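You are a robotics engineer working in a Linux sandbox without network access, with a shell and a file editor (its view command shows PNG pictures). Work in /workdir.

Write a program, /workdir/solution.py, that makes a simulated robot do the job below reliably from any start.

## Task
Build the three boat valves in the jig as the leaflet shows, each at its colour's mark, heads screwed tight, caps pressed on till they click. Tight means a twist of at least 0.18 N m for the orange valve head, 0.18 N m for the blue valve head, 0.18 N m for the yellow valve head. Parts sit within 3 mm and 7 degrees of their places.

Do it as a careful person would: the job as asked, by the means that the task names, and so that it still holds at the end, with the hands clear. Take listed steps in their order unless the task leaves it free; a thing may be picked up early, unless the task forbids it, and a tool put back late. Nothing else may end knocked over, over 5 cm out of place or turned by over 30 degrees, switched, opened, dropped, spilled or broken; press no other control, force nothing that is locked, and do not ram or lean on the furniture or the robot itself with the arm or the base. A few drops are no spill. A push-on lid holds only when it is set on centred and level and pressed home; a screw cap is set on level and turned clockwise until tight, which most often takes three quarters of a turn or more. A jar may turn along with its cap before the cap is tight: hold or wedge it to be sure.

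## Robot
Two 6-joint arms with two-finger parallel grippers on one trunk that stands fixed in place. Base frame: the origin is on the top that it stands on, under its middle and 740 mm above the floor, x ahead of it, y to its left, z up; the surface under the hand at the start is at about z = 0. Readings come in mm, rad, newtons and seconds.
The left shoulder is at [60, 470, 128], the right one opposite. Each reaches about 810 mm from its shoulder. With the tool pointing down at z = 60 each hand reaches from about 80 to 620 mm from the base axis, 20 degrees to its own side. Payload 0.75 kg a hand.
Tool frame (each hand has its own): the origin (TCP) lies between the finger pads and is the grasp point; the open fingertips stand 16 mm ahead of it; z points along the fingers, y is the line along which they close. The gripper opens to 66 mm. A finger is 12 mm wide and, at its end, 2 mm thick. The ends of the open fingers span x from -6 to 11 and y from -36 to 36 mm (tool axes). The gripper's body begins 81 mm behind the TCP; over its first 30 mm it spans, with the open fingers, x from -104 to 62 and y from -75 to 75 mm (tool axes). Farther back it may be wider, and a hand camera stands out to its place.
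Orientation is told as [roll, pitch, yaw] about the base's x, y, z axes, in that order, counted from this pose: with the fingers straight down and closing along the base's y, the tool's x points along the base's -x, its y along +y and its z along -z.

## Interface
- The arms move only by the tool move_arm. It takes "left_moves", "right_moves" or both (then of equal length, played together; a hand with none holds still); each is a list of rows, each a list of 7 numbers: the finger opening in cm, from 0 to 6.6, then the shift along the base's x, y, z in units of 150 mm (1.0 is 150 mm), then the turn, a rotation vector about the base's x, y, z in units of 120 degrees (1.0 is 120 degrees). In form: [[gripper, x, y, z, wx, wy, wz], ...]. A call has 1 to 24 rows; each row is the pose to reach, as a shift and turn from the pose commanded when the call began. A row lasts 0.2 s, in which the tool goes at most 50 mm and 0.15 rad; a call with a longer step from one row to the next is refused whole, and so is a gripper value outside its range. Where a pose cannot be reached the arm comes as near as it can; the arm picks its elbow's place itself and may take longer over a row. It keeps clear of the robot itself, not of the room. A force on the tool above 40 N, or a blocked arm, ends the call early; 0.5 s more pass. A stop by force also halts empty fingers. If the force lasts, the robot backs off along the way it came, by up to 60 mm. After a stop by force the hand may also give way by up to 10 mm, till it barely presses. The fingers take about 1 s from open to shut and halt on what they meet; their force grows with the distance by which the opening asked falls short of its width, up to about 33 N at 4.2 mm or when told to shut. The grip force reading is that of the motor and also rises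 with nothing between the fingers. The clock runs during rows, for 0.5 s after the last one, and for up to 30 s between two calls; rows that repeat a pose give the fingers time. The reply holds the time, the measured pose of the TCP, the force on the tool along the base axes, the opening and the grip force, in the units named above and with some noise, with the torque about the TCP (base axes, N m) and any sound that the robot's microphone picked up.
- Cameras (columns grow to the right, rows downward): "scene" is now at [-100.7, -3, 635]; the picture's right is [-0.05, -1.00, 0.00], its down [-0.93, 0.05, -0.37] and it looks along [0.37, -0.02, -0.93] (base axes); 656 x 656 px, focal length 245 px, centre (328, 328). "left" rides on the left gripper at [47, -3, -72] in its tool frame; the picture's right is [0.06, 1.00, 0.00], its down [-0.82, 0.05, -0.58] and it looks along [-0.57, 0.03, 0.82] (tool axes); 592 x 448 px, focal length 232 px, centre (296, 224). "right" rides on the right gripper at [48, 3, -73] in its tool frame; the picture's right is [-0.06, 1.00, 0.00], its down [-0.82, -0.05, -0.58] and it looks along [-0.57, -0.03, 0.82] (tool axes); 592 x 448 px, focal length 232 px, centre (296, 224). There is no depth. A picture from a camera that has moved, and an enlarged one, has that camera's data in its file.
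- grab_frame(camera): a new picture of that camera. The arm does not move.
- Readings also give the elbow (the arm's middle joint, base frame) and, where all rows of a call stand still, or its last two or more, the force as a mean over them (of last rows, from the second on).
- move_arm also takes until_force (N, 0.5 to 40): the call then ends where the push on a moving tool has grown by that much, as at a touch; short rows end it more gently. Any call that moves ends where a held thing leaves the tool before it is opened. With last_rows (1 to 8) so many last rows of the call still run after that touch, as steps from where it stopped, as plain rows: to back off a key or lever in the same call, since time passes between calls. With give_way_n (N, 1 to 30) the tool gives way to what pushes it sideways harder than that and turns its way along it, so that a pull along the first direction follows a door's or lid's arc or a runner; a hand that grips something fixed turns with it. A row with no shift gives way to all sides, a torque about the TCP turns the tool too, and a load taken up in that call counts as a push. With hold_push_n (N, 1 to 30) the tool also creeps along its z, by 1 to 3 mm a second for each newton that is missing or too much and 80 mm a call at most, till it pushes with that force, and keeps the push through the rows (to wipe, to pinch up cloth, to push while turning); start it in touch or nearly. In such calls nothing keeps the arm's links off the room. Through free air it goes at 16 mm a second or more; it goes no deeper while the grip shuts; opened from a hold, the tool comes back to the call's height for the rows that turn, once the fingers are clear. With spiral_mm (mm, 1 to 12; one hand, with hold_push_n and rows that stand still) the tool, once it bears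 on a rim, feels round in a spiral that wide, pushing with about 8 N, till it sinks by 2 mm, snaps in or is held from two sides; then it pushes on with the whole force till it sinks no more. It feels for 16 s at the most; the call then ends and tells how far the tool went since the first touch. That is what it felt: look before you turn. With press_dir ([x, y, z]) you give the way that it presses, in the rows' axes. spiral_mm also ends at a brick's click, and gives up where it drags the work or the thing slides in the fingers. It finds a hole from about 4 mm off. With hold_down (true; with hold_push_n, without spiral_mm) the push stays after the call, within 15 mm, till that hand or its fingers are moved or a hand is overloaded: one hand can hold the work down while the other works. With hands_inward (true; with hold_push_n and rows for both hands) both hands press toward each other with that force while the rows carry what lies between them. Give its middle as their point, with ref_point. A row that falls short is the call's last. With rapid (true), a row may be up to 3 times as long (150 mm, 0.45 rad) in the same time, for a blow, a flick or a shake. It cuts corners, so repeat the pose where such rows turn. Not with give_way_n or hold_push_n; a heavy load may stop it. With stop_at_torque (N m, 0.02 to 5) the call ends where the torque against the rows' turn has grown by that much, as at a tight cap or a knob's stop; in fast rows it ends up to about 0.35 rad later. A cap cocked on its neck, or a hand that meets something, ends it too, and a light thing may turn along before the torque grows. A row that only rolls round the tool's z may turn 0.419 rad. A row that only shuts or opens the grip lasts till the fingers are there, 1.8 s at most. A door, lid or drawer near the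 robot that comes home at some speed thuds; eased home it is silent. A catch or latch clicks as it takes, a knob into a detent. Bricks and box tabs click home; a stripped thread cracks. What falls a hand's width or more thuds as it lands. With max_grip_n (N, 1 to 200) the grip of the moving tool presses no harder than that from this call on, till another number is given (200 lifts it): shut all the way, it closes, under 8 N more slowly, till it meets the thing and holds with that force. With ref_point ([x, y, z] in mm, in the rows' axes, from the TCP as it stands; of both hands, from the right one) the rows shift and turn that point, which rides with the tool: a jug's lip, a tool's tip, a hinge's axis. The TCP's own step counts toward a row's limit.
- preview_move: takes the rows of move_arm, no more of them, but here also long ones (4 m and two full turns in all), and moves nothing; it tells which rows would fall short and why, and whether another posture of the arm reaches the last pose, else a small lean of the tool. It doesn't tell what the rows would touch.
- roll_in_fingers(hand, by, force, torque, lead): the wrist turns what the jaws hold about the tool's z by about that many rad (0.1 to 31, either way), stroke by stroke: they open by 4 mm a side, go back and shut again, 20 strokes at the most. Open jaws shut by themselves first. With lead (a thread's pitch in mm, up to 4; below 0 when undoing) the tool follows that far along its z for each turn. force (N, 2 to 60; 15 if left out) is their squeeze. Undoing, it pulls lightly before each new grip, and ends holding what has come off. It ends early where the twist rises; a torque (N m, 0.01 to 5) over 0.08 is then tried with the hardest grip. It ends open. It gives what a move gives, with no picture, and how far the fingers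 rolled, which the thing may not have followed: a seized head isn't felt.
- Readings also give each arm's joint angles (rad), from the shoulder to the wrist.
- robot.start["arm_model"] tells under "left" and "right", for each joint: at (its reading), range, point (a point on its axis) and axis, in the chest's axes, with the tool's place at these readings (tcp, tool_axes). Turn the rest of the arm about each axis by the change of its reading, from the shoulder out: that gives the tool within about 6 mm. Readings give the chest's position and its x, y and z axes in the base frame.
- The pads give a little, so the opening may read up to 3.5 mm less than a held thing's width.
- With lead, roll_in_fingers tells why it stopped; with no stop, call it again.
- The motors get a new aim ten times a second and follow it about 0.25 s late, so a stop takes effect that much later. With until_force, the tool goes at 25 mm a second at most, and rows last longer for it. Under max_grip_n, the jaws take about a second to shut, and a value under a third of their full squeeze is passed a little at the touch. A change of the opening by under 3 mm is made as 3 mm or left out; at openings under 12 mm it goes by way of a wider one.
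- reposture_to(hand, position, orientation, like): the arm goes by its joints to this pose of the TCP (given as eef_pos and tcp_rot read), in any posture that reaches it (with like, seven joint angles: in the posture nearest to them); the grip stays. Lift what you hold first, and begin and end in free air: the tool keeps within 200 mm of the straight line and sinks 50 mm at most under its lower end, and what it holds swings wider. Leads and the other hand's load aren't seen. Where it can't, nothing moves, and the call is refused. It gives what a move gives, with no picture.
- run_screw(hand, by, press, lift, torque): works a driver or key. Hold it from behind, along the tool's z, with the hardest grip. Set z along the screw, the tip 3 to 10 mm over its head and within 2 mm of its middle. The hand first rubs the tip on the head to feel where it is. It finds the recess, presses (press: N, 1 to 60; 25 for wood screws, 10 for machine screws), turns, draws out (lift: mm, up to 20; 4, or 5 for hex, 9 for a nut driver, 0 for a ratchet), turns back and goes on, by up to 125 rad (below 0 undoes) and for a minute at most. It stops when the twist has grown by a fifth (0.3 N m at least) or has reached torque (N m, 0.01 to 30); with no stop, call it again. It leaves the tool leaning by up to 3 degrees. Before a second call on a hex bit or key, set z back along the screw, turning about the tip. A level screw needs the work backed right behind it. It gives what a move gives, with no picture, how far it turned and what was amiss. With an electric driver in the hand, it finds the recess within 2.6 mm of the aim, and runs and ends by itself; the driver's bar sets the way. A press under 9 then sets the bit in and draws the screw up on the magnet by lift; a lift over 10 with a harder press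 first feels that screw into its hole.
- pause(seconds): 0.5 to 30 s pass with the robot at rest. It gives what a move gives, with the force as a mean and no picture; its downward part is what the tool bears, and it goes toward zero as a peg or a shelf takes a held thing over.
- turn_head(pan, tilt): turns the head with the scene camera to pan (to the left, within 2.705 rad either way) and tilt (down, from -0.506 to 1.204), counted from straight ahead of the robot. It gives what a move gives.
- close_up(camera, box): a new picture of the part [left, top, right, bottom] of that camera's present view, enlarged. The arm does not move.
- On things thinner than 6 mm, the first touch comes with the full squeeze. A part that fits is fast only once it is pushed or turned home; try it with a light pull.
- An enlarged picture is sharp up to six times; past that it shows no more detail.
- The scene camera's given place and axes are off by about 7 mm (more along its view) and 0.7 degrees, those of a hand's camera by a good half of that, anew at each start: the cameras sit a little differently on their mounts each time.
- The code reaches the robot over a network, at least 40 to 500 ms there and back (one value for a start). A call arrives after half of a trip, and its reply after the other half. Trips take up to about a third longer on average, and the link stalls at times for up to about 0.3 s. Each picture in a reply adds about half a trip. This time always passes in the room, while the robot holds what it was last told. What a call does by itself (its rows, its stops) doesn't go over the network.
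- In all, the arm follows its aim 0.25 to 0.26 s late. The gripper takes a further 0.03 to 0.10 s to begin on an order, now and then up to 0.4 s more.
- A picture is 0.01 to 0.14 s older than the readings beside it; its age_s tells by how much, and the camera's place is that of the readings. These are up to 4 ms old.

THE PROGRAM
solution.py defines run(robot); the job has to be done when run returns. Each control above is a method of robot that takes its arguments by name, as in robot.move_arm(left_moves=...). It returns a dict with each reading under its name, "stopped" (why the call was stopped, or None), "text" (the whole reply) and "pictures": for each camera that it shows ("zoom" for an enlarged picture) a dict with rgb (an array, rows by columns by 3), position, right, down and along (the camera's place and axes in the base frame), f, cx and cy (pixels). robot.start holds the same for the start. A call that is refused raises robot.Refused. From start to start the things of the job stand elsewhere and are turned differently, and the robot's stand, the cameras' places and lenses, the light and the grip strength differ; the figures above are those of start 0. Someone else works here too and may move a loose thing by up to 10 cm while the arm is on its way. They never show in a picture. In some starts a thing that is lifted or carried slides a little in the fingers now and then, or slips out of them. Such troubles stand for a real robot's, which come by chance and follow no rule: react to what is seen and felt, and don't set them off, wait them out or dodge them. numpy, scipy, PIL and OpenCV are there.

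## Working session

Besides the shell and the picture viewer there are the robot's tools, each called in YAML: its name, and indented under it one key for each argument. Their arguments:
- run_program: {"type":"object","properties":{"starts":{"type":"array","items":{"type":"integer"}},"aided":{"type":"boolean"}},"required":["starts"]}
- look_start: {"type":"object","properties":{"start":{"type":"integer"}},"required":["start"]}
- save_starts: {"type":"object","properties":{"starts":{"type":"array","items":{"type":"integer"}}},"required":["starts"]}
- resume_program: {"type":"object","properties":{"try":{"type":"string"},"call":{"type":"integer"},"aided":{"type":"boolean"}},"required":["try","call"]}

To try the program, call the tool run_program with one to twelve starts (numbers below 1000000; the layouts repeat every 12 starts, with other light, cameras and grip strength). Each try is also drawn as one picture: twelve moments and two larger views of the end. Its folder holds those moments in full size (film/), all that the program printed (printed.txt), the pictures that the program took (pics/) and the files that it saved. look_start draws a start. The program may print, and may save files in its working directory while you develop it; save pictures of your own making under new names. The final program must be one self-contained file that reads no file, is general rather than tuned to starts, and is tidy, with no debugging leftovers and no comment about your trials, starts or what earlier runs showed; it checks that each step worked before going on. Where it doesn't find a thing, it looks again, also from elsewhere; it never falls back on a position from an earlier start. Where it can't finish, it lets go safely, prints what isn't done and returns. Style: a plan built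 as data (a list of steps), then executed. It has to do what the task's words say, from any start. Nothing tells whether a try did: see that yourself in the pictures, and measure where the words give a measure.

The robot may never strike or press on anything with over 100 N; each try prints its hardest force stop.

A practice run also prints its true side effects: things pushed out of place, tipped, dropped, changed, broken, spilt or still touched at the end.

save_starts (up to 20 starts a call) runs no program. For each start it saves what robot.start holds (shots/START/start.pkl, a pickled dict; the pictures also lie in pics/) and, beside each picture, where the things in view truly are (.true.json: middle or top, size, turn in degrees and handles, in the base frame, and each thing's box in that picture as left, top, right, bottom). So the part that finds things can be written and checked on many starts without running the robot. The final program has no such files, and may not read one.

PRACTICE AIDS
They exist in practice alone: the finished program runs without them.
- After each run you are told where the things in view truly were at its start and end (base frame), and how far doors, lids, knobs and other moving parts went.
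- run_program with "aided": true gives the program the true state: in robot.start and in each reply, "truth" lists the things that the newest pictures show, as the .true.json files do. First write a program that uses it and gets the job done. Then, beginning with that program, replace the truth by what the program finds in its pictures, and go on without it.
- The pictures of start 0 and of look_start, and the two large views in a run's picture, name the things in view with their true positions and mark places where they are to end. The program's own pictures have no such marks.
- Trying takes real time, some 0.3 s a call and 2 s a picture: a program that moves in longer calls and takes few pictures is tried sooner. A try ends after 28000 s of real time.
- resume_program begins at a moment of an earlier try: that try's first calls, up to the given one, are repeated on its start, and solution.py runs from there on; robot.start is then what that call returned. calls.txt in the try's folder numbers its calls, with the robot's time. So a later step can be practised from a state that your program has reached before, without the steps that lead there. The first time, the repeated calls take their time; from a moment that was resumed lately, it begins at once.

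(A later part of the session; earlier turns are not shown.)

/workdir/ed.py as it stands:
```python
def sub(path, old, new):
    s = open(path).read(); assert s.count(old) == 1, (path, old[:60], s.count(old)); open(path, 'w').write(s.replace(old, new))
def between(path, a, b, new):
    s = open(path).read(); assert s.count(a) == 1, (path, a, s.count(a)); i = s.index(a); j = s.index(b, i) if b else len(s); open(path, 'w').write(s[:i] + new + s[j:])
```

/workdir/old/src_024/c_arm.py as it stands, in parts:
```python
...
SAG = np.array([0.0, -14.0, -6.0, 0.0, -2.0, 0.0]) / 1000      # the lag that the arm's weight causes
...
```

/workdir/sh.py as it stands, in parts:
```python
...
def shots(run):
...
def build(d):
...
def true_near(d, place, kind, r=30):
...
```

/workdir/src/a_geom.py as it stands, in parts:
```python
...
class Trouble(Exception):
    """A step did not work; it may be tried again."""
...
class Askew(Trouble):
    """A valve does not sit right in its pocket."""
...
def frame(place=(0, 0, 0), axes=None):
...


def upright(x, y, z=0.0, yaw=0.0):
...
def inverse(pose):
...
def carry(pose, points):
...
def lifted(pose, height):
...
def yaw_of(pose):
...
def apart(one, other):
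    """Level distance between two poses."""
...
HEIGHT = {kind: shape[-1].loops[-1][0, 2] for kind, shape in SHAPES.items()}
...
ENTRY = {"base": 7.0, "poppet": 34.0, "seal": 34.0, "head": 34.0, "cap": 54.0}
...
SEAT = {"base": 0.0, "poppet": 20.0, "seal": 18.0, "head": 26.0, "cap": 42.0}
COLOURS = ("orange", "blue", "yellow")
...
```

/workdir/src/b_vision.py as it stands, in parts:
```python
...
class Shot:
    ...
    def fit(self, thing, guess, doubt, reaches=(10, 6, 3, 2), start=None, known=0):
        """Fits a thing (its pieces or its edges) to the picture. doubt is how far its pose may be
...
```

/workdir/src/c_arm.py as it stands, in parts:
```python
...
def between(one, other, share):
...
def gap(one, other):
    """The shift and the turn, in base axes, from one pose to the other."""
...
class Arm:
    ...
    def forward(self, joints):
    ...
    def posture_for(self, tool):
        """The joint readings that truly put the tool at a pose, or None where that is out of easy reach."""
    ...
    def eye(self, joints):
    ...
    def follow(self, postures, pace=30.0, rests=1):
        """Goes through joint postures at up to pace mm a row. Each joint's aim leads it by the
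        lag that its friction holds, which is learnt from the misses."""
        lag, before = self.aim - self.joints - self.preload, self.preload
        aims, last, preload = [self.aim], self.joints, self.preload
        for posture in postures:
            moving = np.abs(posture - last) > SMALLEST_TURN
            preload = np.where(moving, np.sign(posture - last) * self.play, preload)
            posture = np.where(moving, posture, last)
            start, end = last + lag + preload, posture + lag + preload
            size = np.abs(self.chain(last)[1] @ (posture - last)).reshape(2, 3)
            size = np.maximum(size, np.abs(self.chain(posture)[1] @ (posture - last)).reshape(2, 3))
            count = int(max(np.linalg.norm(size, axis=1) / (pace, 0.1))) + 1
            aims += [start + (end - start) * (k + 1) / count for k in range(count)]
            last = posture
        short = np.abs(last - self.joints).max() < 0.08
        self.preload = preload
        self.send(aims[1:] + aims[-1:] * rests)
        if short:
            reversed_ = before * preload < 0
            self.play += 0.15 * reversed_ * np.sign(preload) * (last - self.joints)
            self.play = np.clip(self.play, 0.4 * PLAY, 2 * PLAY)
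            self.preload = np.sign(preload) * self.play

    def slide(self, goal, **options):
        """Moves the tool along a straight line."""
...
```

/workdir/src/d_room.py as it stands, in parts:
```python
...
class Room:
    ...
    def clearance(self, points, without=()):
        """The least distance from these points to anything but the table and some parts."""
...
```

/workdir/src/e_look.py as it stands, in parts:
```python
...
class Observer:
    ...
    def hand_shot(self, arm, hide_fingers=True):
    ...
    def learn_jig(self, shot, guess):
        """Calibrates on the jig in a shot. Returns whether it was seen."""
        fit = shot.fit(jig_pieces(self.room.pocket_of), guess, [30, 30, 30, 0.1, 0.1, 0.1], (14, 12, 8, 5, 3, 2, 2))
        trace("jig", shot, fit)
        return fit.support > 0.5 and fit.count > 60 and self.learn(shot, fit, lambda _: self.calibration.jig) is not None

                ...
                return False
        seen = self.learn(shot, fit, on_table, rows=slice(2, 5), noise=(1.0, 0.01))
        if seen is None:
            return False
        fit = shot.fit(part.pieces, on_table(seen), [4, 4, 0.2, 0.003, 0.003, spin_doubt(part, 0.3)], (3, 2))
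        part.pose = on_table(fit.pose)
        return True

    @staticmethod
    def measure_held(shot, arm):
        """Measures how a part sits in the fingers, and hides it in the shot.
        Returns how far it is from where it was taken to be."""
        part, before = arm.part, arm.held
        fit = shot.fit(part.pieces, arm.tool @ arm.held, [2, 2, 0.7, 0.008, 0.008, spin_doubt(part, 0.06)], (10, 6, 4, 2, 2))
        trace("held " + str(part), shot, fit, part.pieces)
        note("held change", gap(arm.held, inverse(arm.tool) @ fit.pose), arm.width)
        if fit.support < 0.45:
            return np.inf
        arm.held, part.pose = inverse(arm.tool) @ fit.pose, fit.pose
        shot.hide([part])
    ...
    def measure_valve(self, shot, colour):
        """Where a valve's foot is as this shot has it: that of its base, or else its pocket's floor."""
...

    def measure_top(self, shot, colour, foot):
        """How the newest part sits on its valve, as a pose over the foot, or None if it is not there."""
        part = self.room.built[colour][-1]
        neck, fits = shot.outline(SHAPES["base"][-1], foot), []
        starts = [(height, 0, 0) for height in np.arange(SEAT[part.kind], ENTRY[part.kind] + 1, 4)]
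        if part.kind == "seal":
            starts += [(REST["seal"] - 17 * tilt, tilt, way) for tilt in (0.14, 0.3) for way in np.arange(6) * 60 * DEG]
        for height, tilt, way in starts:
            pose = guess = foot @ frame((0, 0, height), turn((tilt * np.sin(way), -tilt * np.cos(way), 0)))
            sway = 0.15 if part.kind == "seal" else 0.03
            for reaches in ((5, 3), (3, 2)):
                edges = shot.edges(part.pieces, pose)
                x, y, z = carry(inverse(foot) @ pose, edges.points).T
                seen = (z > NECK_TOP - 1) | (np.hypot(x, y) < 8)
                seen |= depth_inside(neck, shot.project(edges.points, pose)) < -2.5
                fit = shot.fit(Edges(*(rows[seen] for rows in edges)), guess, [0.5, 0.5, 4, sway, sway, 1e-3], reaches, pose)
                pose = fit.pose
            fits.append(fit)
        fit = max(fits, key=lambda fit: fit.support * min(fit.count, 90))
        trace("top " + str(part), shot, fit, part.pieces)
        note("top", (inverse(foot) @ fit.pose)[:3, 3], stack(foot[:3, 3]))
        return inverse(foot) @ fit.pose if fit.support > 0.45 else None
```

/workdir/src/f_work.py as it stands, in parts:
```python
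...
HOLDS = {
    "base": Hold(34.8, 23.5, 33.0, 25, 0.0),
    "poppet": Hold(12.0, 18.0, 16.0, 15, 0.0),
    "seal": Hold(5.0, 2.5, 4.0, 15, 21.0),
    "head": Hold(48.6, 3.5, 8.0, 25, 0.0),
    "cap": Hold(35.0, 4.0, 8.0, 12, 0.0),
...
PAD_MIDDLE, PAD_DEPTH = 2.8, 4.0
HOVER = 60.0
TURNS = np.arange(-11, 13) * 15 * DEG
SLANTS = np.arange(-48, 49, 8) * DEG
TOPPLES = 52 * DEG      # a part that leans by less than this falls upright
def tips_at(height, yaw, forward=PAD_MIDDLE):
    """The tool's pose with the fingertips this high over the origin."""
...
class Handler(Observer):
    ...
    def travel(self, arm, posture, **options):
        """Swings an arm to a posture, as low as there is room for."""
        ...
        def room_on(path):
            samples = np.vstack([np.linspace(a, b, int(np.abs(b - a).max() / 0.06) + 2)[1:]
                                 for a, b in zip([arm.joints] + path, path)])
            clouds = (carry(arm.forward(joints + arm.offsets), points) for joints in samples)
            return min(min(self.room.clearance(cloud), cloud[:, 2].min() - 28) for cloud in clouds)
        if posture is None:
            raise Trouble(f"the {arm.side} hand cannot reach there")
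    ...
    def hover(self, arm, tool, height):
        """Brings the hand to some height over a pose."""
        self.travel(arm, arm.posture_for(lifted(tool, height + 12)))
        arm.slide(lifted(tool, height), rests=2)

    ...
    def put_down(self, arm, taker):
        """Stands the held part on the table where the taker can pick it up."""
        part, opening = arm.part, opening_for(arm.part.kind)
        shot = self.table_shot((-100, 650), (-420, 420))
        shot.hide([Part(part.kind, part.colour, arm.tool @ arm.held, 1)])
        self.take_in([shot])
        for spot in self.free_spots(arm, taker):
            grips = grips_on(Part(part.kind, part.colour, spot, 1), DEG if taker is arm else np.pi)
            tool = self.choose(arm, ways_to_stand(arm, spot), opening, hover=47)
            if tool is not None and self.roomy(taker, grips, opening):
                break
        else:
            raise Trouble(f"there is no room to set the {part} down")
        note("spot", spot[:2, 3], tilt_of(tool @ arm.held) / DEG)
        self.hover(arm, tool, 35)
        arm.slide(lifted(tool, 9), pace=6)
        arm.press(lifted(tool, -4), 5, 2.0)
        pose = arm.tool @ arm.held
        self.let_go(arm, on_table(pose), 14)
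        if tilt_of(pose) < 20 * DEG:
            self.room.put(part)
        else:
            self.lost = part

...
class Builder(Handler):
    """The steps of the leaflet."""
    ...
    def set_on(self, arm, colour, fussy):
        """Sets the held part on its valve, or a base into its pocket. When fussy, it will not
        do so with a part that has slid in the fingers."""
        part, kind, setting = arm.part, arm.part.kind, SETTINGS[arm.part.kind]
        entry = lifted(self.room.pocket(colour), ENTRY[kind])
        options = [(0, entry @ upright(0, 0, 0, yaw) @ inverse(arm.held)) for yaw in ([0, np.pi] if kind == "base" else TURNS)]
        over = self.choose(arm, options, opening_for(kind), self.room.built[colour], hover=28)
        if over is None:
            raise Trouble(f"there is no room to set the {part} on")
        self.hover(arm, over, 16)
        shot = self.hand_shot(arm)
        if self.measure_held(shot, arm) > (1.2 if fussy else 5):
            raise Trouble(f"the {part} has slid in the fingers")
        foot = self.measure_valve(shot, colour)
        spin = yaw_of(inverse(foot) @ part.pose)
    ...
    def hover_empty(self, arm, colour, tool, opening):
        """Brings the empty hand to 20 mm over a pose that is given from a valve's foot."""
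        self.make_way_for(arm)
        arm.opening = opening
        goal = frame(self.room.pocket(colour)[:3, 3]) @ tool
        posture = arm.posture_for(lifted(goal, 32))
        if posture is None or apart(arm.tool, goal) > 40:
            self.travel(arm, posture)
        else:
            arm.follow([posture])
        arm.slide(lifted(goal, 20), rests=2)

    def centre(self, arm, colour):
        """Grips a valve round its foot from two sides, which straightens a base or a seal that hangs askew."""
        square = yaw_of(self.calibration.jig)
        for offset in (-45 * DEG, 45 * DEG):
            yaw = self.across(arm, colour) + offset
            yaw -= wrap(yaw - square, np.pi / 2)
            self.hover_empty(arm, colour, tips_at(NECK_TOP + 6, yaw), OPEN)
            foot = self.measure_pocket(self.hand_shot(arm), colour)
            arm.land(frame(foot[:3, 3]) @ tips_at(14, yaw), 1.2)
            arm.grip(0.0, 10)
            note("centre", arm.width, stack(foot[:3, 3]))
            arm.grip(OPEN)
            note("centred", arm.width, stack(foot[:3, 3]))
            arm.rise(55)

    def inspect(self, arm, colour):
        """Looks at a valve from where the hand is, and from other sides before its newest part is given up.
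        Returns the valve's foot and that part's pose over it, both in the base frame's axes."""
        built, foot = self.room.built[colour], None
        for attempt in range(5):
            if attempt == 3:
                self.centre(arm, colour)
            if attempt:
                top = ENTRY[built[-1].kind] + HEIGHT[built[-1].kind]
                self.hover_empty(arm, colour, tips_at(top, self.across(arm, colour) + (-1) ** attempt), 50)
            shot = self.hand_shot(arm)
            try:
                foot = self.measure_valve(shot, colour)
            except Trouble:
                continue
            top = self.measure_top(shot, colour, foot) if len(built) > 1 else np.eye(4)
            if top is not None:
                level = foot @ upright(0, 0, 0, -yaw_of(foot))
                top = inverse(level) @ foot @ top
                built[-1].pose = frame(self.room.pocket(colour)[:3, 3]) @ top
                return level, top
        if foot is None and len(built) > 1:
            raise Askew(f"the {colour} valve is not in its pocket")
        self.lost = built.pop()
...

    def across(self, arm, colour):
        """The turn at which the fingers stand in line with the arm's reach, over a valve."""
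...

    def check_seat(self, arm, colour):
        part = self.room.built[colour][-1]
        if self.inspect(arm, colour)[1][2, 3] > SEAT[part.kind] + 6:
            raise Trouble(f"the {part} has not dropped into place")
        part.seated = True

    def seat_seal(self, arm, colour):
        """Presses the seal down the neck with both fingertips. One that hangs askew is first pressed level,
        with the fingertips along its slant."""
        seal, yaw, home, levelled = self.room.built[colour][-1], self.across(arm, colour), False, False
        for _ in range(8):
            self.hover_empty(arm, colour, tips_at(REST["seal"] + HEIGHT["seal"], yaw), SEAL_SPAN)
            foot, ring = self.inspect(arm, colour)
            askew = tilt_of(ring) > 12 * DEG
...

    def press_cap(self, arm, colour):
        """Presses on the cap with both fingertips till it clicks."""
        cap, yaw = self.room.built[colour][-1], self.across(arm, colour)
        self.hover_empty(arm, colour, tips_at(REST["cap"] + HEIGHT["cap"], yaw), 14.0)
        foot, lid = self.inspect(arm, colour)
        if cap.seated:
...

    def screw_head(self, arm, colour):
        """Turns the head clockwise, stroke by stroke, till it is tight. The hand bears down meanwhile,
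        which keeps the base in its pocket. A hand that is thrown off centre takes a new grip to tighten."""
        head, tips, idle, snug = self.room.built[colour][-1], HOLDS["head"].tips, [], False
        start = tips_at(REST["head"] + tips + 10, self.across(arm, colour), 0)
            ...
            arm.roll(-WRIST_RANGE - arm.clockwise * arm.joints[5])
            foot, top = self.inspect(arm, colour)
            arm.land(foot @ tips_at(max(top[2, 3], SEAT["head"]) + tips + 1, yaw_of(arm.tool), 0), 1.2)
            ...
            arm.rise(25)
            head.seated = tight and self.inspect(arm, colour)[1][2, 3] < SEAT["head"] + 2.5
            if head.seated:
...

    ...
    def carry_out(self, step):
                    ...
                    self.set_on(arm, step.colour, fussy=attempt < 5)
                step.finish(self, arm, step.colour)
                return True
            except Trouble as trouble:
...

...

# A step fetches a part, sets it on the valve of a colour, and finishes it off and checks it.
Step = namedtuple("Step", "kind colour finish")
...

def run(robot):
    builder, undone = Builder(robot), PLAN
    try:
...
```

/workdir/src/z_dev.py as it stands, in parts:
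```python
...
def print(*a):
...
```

View /workdir/pics/m.png

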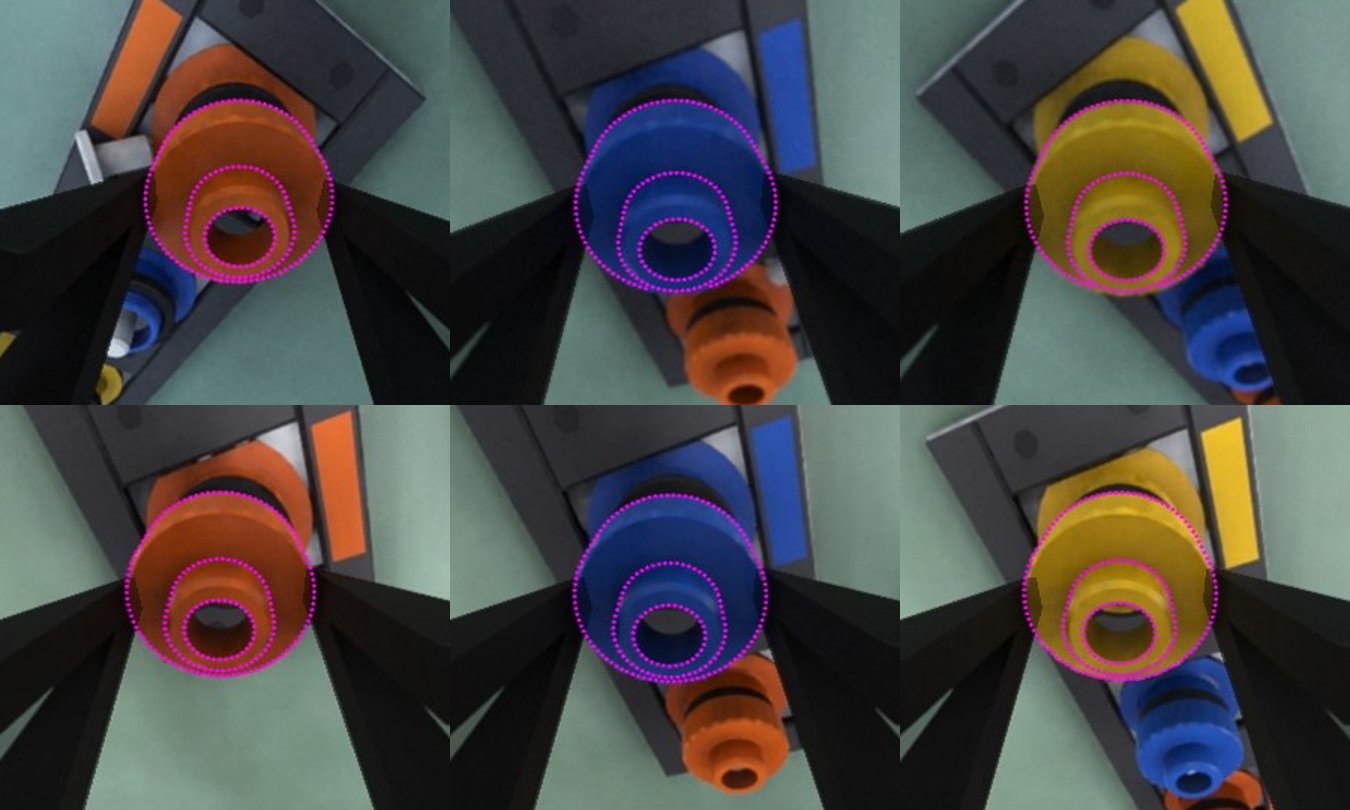

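```bash
cd /workdir && cat > e1_.py <<'EOF'
from ed import *
F='src/f_work.py'
sub('src/c_arm.py', '''            aims += [start + (end - start) * (k + 1) / count for k in range(count)]
''', '''            slack = np.linalg.norm(gap(self.forward(aims[-1]), self.forward(start))[:3])
            aims += [start + (end - start) * k / count for k in range(int(slack + pace < 47), count + 1)]
''')
sub('src/e_look.py', '''    def measure_top(self, shot, colour, foot):
        """How the newest part sits on its valve, as a pose over the foot, or None if it is not there."""
        part = self.room.built[colour][-1]
''', '''    @staticmethod
    def measure_top(shot, part, foot):
        """How a part sits on its valve, as a pose over the foot, or None if it is not there."""
''')
sub(F, 'HOVER = 60.0\n', 'HOVER = 60.0\nSAG = 16.0              # how far a hand may sink under its way on a long swing\n')
sub(F, '''            clouds = (carry(arm.forward(joints + arm.offsets), points) for joints in samples)
            return min(min(self.room.clearance(cloud), cloud[:, 2].min() - 28) for cloud in clouds)
''', '''            tools = [arm.forward(joints + arm.offsets) for joints in samples]
            clouds = (carry(lifted(tool, -min(apart(tool, tools[0]) / 6, SAG)), points) for tool in tools)
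            return min(min(self.room.clearance(cloud), cloud[:, 2].min() - 18) for cloud in clouds)
''')
sub(F, '''        self.travel(arm, arm.posture_for(lifted(tool, height + 12)))
''', '''        self.travel(arm, arm.posture_for(lifted(tool, height + 12 + SAG)))
''')
sub(F, 'opening, hover=47)', 'opening, hover=47 + SAG)')
sub(F, 'self.room.built[colour], hover=28)', 'self.room.built[colour], hover=28 + SAG)')
between(F, '        posture = arm.posture_for(lifted(goal, 32))', '    def centre', '''        posture = arm.posture_for(lifted(goal, 32))
        if posture is None or apart(arm.tool, goal) > 40:
            self.hover(arm, goal, 20)
        else:
            arm.follow([posture])
            arm.slide(lifted(goal, 20), rests=2)

''')
between(F, '    def inspect(self, arm, colour):', '    def across', '''    def inspect(self, arm, colour, part):
        """Looks at a part of a valve from where the hand is, and from other sides before it is given up.
        Returns the valve's foot and the part's pose over it, both in the base frame's axes."""
        pocket, foot = self.room.pocket(colour), None
        for attempt in range(5):
            if attempt == 3:
                self.centre(arm, colour)
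            if attempt or apart(arm.tool, pocket) > 40:
                top = ENTRY[part.kind] + HEIGHT[part.kind]
                self.hover_empty(arm, colour, tips_at(top, self.across(arm, colour) + (attempt + 1) % 3 - 1), 50)
            shot = self.hand_shot(arm)
            try:
                foot = self.measure_valve(shot, colour)
            except Trouble:
                continue
            top = np.eye(4) if part.kind == "base" else self.measure_top(shot, part, foot)
            if top is not None:
                level = foot @ upright(0, 0, 0, -yaw_of(foot))
                top = inverse(level) @ foot @ top
                part.pose = frame(pocket[:3, 3]) @ top
                return level, top
        if foot is None and part.kind != "base":
            raise Askew(f"the {colour} valve is not in its pocket")
        self.room.built[colour].remove(part)
        self.lost = part
        raise Trouble(f"the {part} is not where it was set")

''')
sub(F, '''    def check_seat(self, arm, colour):
        part = self.room.built[colour][-1]
        if self.inspect(arm, colour)[1][2, 3] > SEAT[part.kind] + 6:
            raise Trouble(f"the {part} has not dropped into place")
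''', '''    def check_seat(self, arm, colour, part):
        if self.inspect(arm, colour, part)[1][2, 3] > SEAT[part.kind] + 6:
            raise Askew(f"the {part} is not down in its place")
''')
sub(F, 'def seat_seal(self, arm, colour):', 'def seat_seal(self, arm, colour, seal):')
sub(F, 'seal, yaw, home, levelled = self.room.built[colour][-1], self.across(arm, colour), False, False', 'yaw, home, levelled = self.across(arm, colour), False, False')
sub(F, 'foot, ring = self.inspect(arm, colour)', 'foot, ring = self.inspect(arm, colour, seal)')
sub(F, 'def press_cap(self, arm, colour):', 'def press_cap(self, arm, colour, cap):')
sub(F, 'cap, yaw = self.room.built[colour][-1], self.across(arm, colour)', 'yaw = self.across(arm, colour)')
sub(F, 'foot, lid = self.inspect(arm, colour)', 'foot, lid = self.inspect(arm, colour, cap)')
sub(F, 'def screw_head(self, arm, colour):', 'def screw_head(self, arm, colour, head):')
sub(F, 'head, tips, idle, snug = self.room.built[colour][-1], HOLDS["head"].tips, [], False', 'tips, idle, snug = HOLDS["head"].tips, [], False')
sub(F, 'foot, top = self.inspect(arm, colour)', 'foot, top = self.inspect(arm, colour, head)')
sub(F, 'tight and self.inspect(arm, colour)[1]', 'tight and self.inspect(arm, colour, head)[1]')
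sub(F, '                step.finish(self, arm, step.colour)\n', '                step.finish(self, arm, step.colour, next(part for part in built if part.kind == step.kind))\n')
between(F, '# A step fetches a part', 'def run(robot):', '''# A step fetches a part and sets it on the valve of a colour, unless it is there already; then it finishes
# the part off and checks it. A poppet lies loose, so it is checked again just before the head hides it.
Step = namedtuple("Step", "kind colour finish")
ROUNDS = [
    [("base", Builder.check_seat)],
    [("poppet", Builder.check_seat)],
    [("seal", Builder.seat_seal)],
    [("poppet", Builder.check_seat), ("head", Builder.screw_head)],
    [("cap", Builder.press_cap)],
    [("cap", Builder.check_seat)],
]
PLAN = [Step(kind, colour, finish) for jobs in ROUNDS for colour in COLOURS for kind, finish in jobs]


''')
EOF
python3 e1_.py && rm e1_.py && cat > t_pop.py <<'EOF'
from sh import *
import re
sup=[]
def trace(tag,shot,fit,pieces=None):
    if tag.startswith('top'): sup.append((round(fit.support,2),fit.count))
import sh; sh.trace=trace
for run in sys.argv[1:]:
    out=[]
    for d in shots(run):
        if d['part']: continue
        shot,B=None,None
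        for c,v in d['built'].items():
            if v and v[-1]['kind']=='seal':
                p=(d['jig']@upright(0,d['pocket_of'][c],13))
                if apart(p,d['tool'])<15:
                    shot,B=build(d); B.room.built[c][-1].seated=True
                    try: foot=B.measure_valve(shot,c)
                    except Trouble: continue
                    t=B.measure_top(shot,B.room.built[c][1],foot); s=true_near(d,p[:3,3],'seal')
                    if s and s['centre'][2]<37: out.append((c[0],bool(true_near(d,p[:3,3],'poppet',10)),sup[-1],None if t is None else round(t[2,3])))
    print(run,str(out).replace("'",''))
EOF
python3 t_pop.py 037_start110 037_start104 037_start100 037_start101 037_start102 037_start103 037_start105 037_start108
```

```text
037_start110 [(o, False, (0.0, 24), None), (b, True, (0.96, 24), 20), (y, True, (0.81, 26), 21)]
037_start104 [(o, True, (1.0, 25), 19), (b, True, (1.0, 25), 22), (y, True, (1.0, 25), 22)]
037_start100 [(o, True, (0.92, 24), 19), (o, True, (1.0, 24), 20), (b, True, (0.88, 24), 21), (y, True, (0.91, 23), 20)]
037_start101 [(o, True, (0.93, 27), 22), (b, True, (0.96, 25), 21), (y, True, (1.0, 24), 20)]
037_start102 [(o, True, (0.88, 25), 20), (b, True, (0.92, 25), 22), (y, True, (0.8, 25), 20)]
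037_start103 [(o, True, (0.96, 25), 19), (b, True, (0.92, 24), 21), (y, True, (0.92, 24), 19)]
037_start105 [(o, True, (0.96, 25), 20), (b, True, (0.91, 23), 19), (y, True, (0.91, 23), 20)]
037_start108 [(o, True, (1.0, 24), 21), (b, True, (0.92, 24), 20), (y, True, (1.0, 24), 21)]
```

```bash
cd /workdir && ls && wc -l src/*.py && cat mk.sh final.py exp_full.py verdict.py
```

```text
an1.py
an10.py
an11.py
an12.py
an13.py
an2.py
an3.py
an4.py
an5.py
an6.py
an7.py
an8.py
an9.py
ck.py
crop.py
devlib.py
ed.py
ev.sh
exp.py
exp_drop.py
exp_full.py
exp_step.py
final.py
hist.py
jigposes.pkl
kin.py
lagz.py
lying.py
mk.sh
mont.py
off.py
old
pics
pr.sh
probe.py
replay.py
runs
sag.py
sag2.py
sh.py
shots
solution.py
src
start0
t1.py
t2.py
t3.py
t_col.py
t_creep.py
t_flip.py
t_hang.py
t_jam.py
t_ly1.py
t_lying.py
t_pop.py
t_press.py
t_rect.py
t_ref.py
t_seal.py
t_slide.py
t_tips.py
t_top.py
t_vis.py
verdict.py
   190 src/a_geom.py
   410 src/b_vision.py
   261 src/c_arm.py
   181 src/d_room.py
   246 src/e_look.py
   672 src/f_work.py
   101 src/z_dev.py
  2061 total
# usage: mk.sh [exp file] [checkpoint]
cat src/[a-f]_*.py src/z_dev.py ${1:-exp.py} > solution.py
if [ -n "$2" ]; then echo "CK='$(base64 -w0 $2)'" >> solution.py; fi
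python3 -c "import ast;ast.parse(open('solution.py').read())"
"""Builds the tidy solution.py out of src/ (drops the development lines)."""
import glob, re, ast
text = ''.join(open(p).read() for p in sorted(glob.glob('src/[a-f]_*.py')))
lines = [l for l in text.split('\n') if not re.match(r'\s*(note|trace|checkpoint)\(', l) and not l.endswith('# dev')]
text = '\n'.join(lines); ast.parse(text)
assert not re.search(r'(?<![\w.])(note|checkpoint|stack|force)\(', text), re.search(r'(?<![\w.])(note|checkpoint|stack|force)\(.*', text)
open('solution.py', 'w').write(text)
print(len(lines), 'lines; longest', max(map(len, lines)))
def run(robot):
    import builtins
    robot = Logged(robot); t0 = time.time(); undone = PLAN
    try:
        if 'CK' in globals(): B = restore(robot)
        else: B = DEV['B'] = Builder(robot); B.prepare(); show_state(B)
        undone = [s for s in PLAN if not any(p.kind == s.kind and (p.seated or p is not B.room.built[s.colour][-1]) for p in B.room.built[s.colour])]
        for _ in range(2): undone = B.work_through(undone)
        B.retire()
    except Exception: print(traceback.format_exc())
    dump()
    builtins.print('\n'.join([l[:150] for l in OUT if l.startswith(('The ', 'Clearing', 'DROP', 'Trace'))][-14:]), 'undone', [s[:2] for s in undone], 'calls %d real %.0f' % (DEV['n'], time.time() - t0))
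"""Checks the last true places of a dev run from its log."""
import pickle, sys, glob, re, numpy as np
Z={'base':30,'poppet':46,'seal':35,'head':53,'cap':63}
for d in sorted(glob.glob('runs/%s_*'%sys.argv[1]), key=lambda d:int(d.split('start')[1])):
    N=open(d+'/notes.txt').read()
    L=pickle.load(open(d+'/log.pkl','rb'))
    last={}
    tr=[l[:130] for l in N.split('\n') if l.startswith(('The ','Clear','Trace'))]
    print(d, 'calls',len(L),'centre',N.count('] centre ')//2,'strokes',N.count('] stroke'),'seal presses',N.count('pushed black'),'examines',N.count('] lying '),'troubles',len(tr))
```

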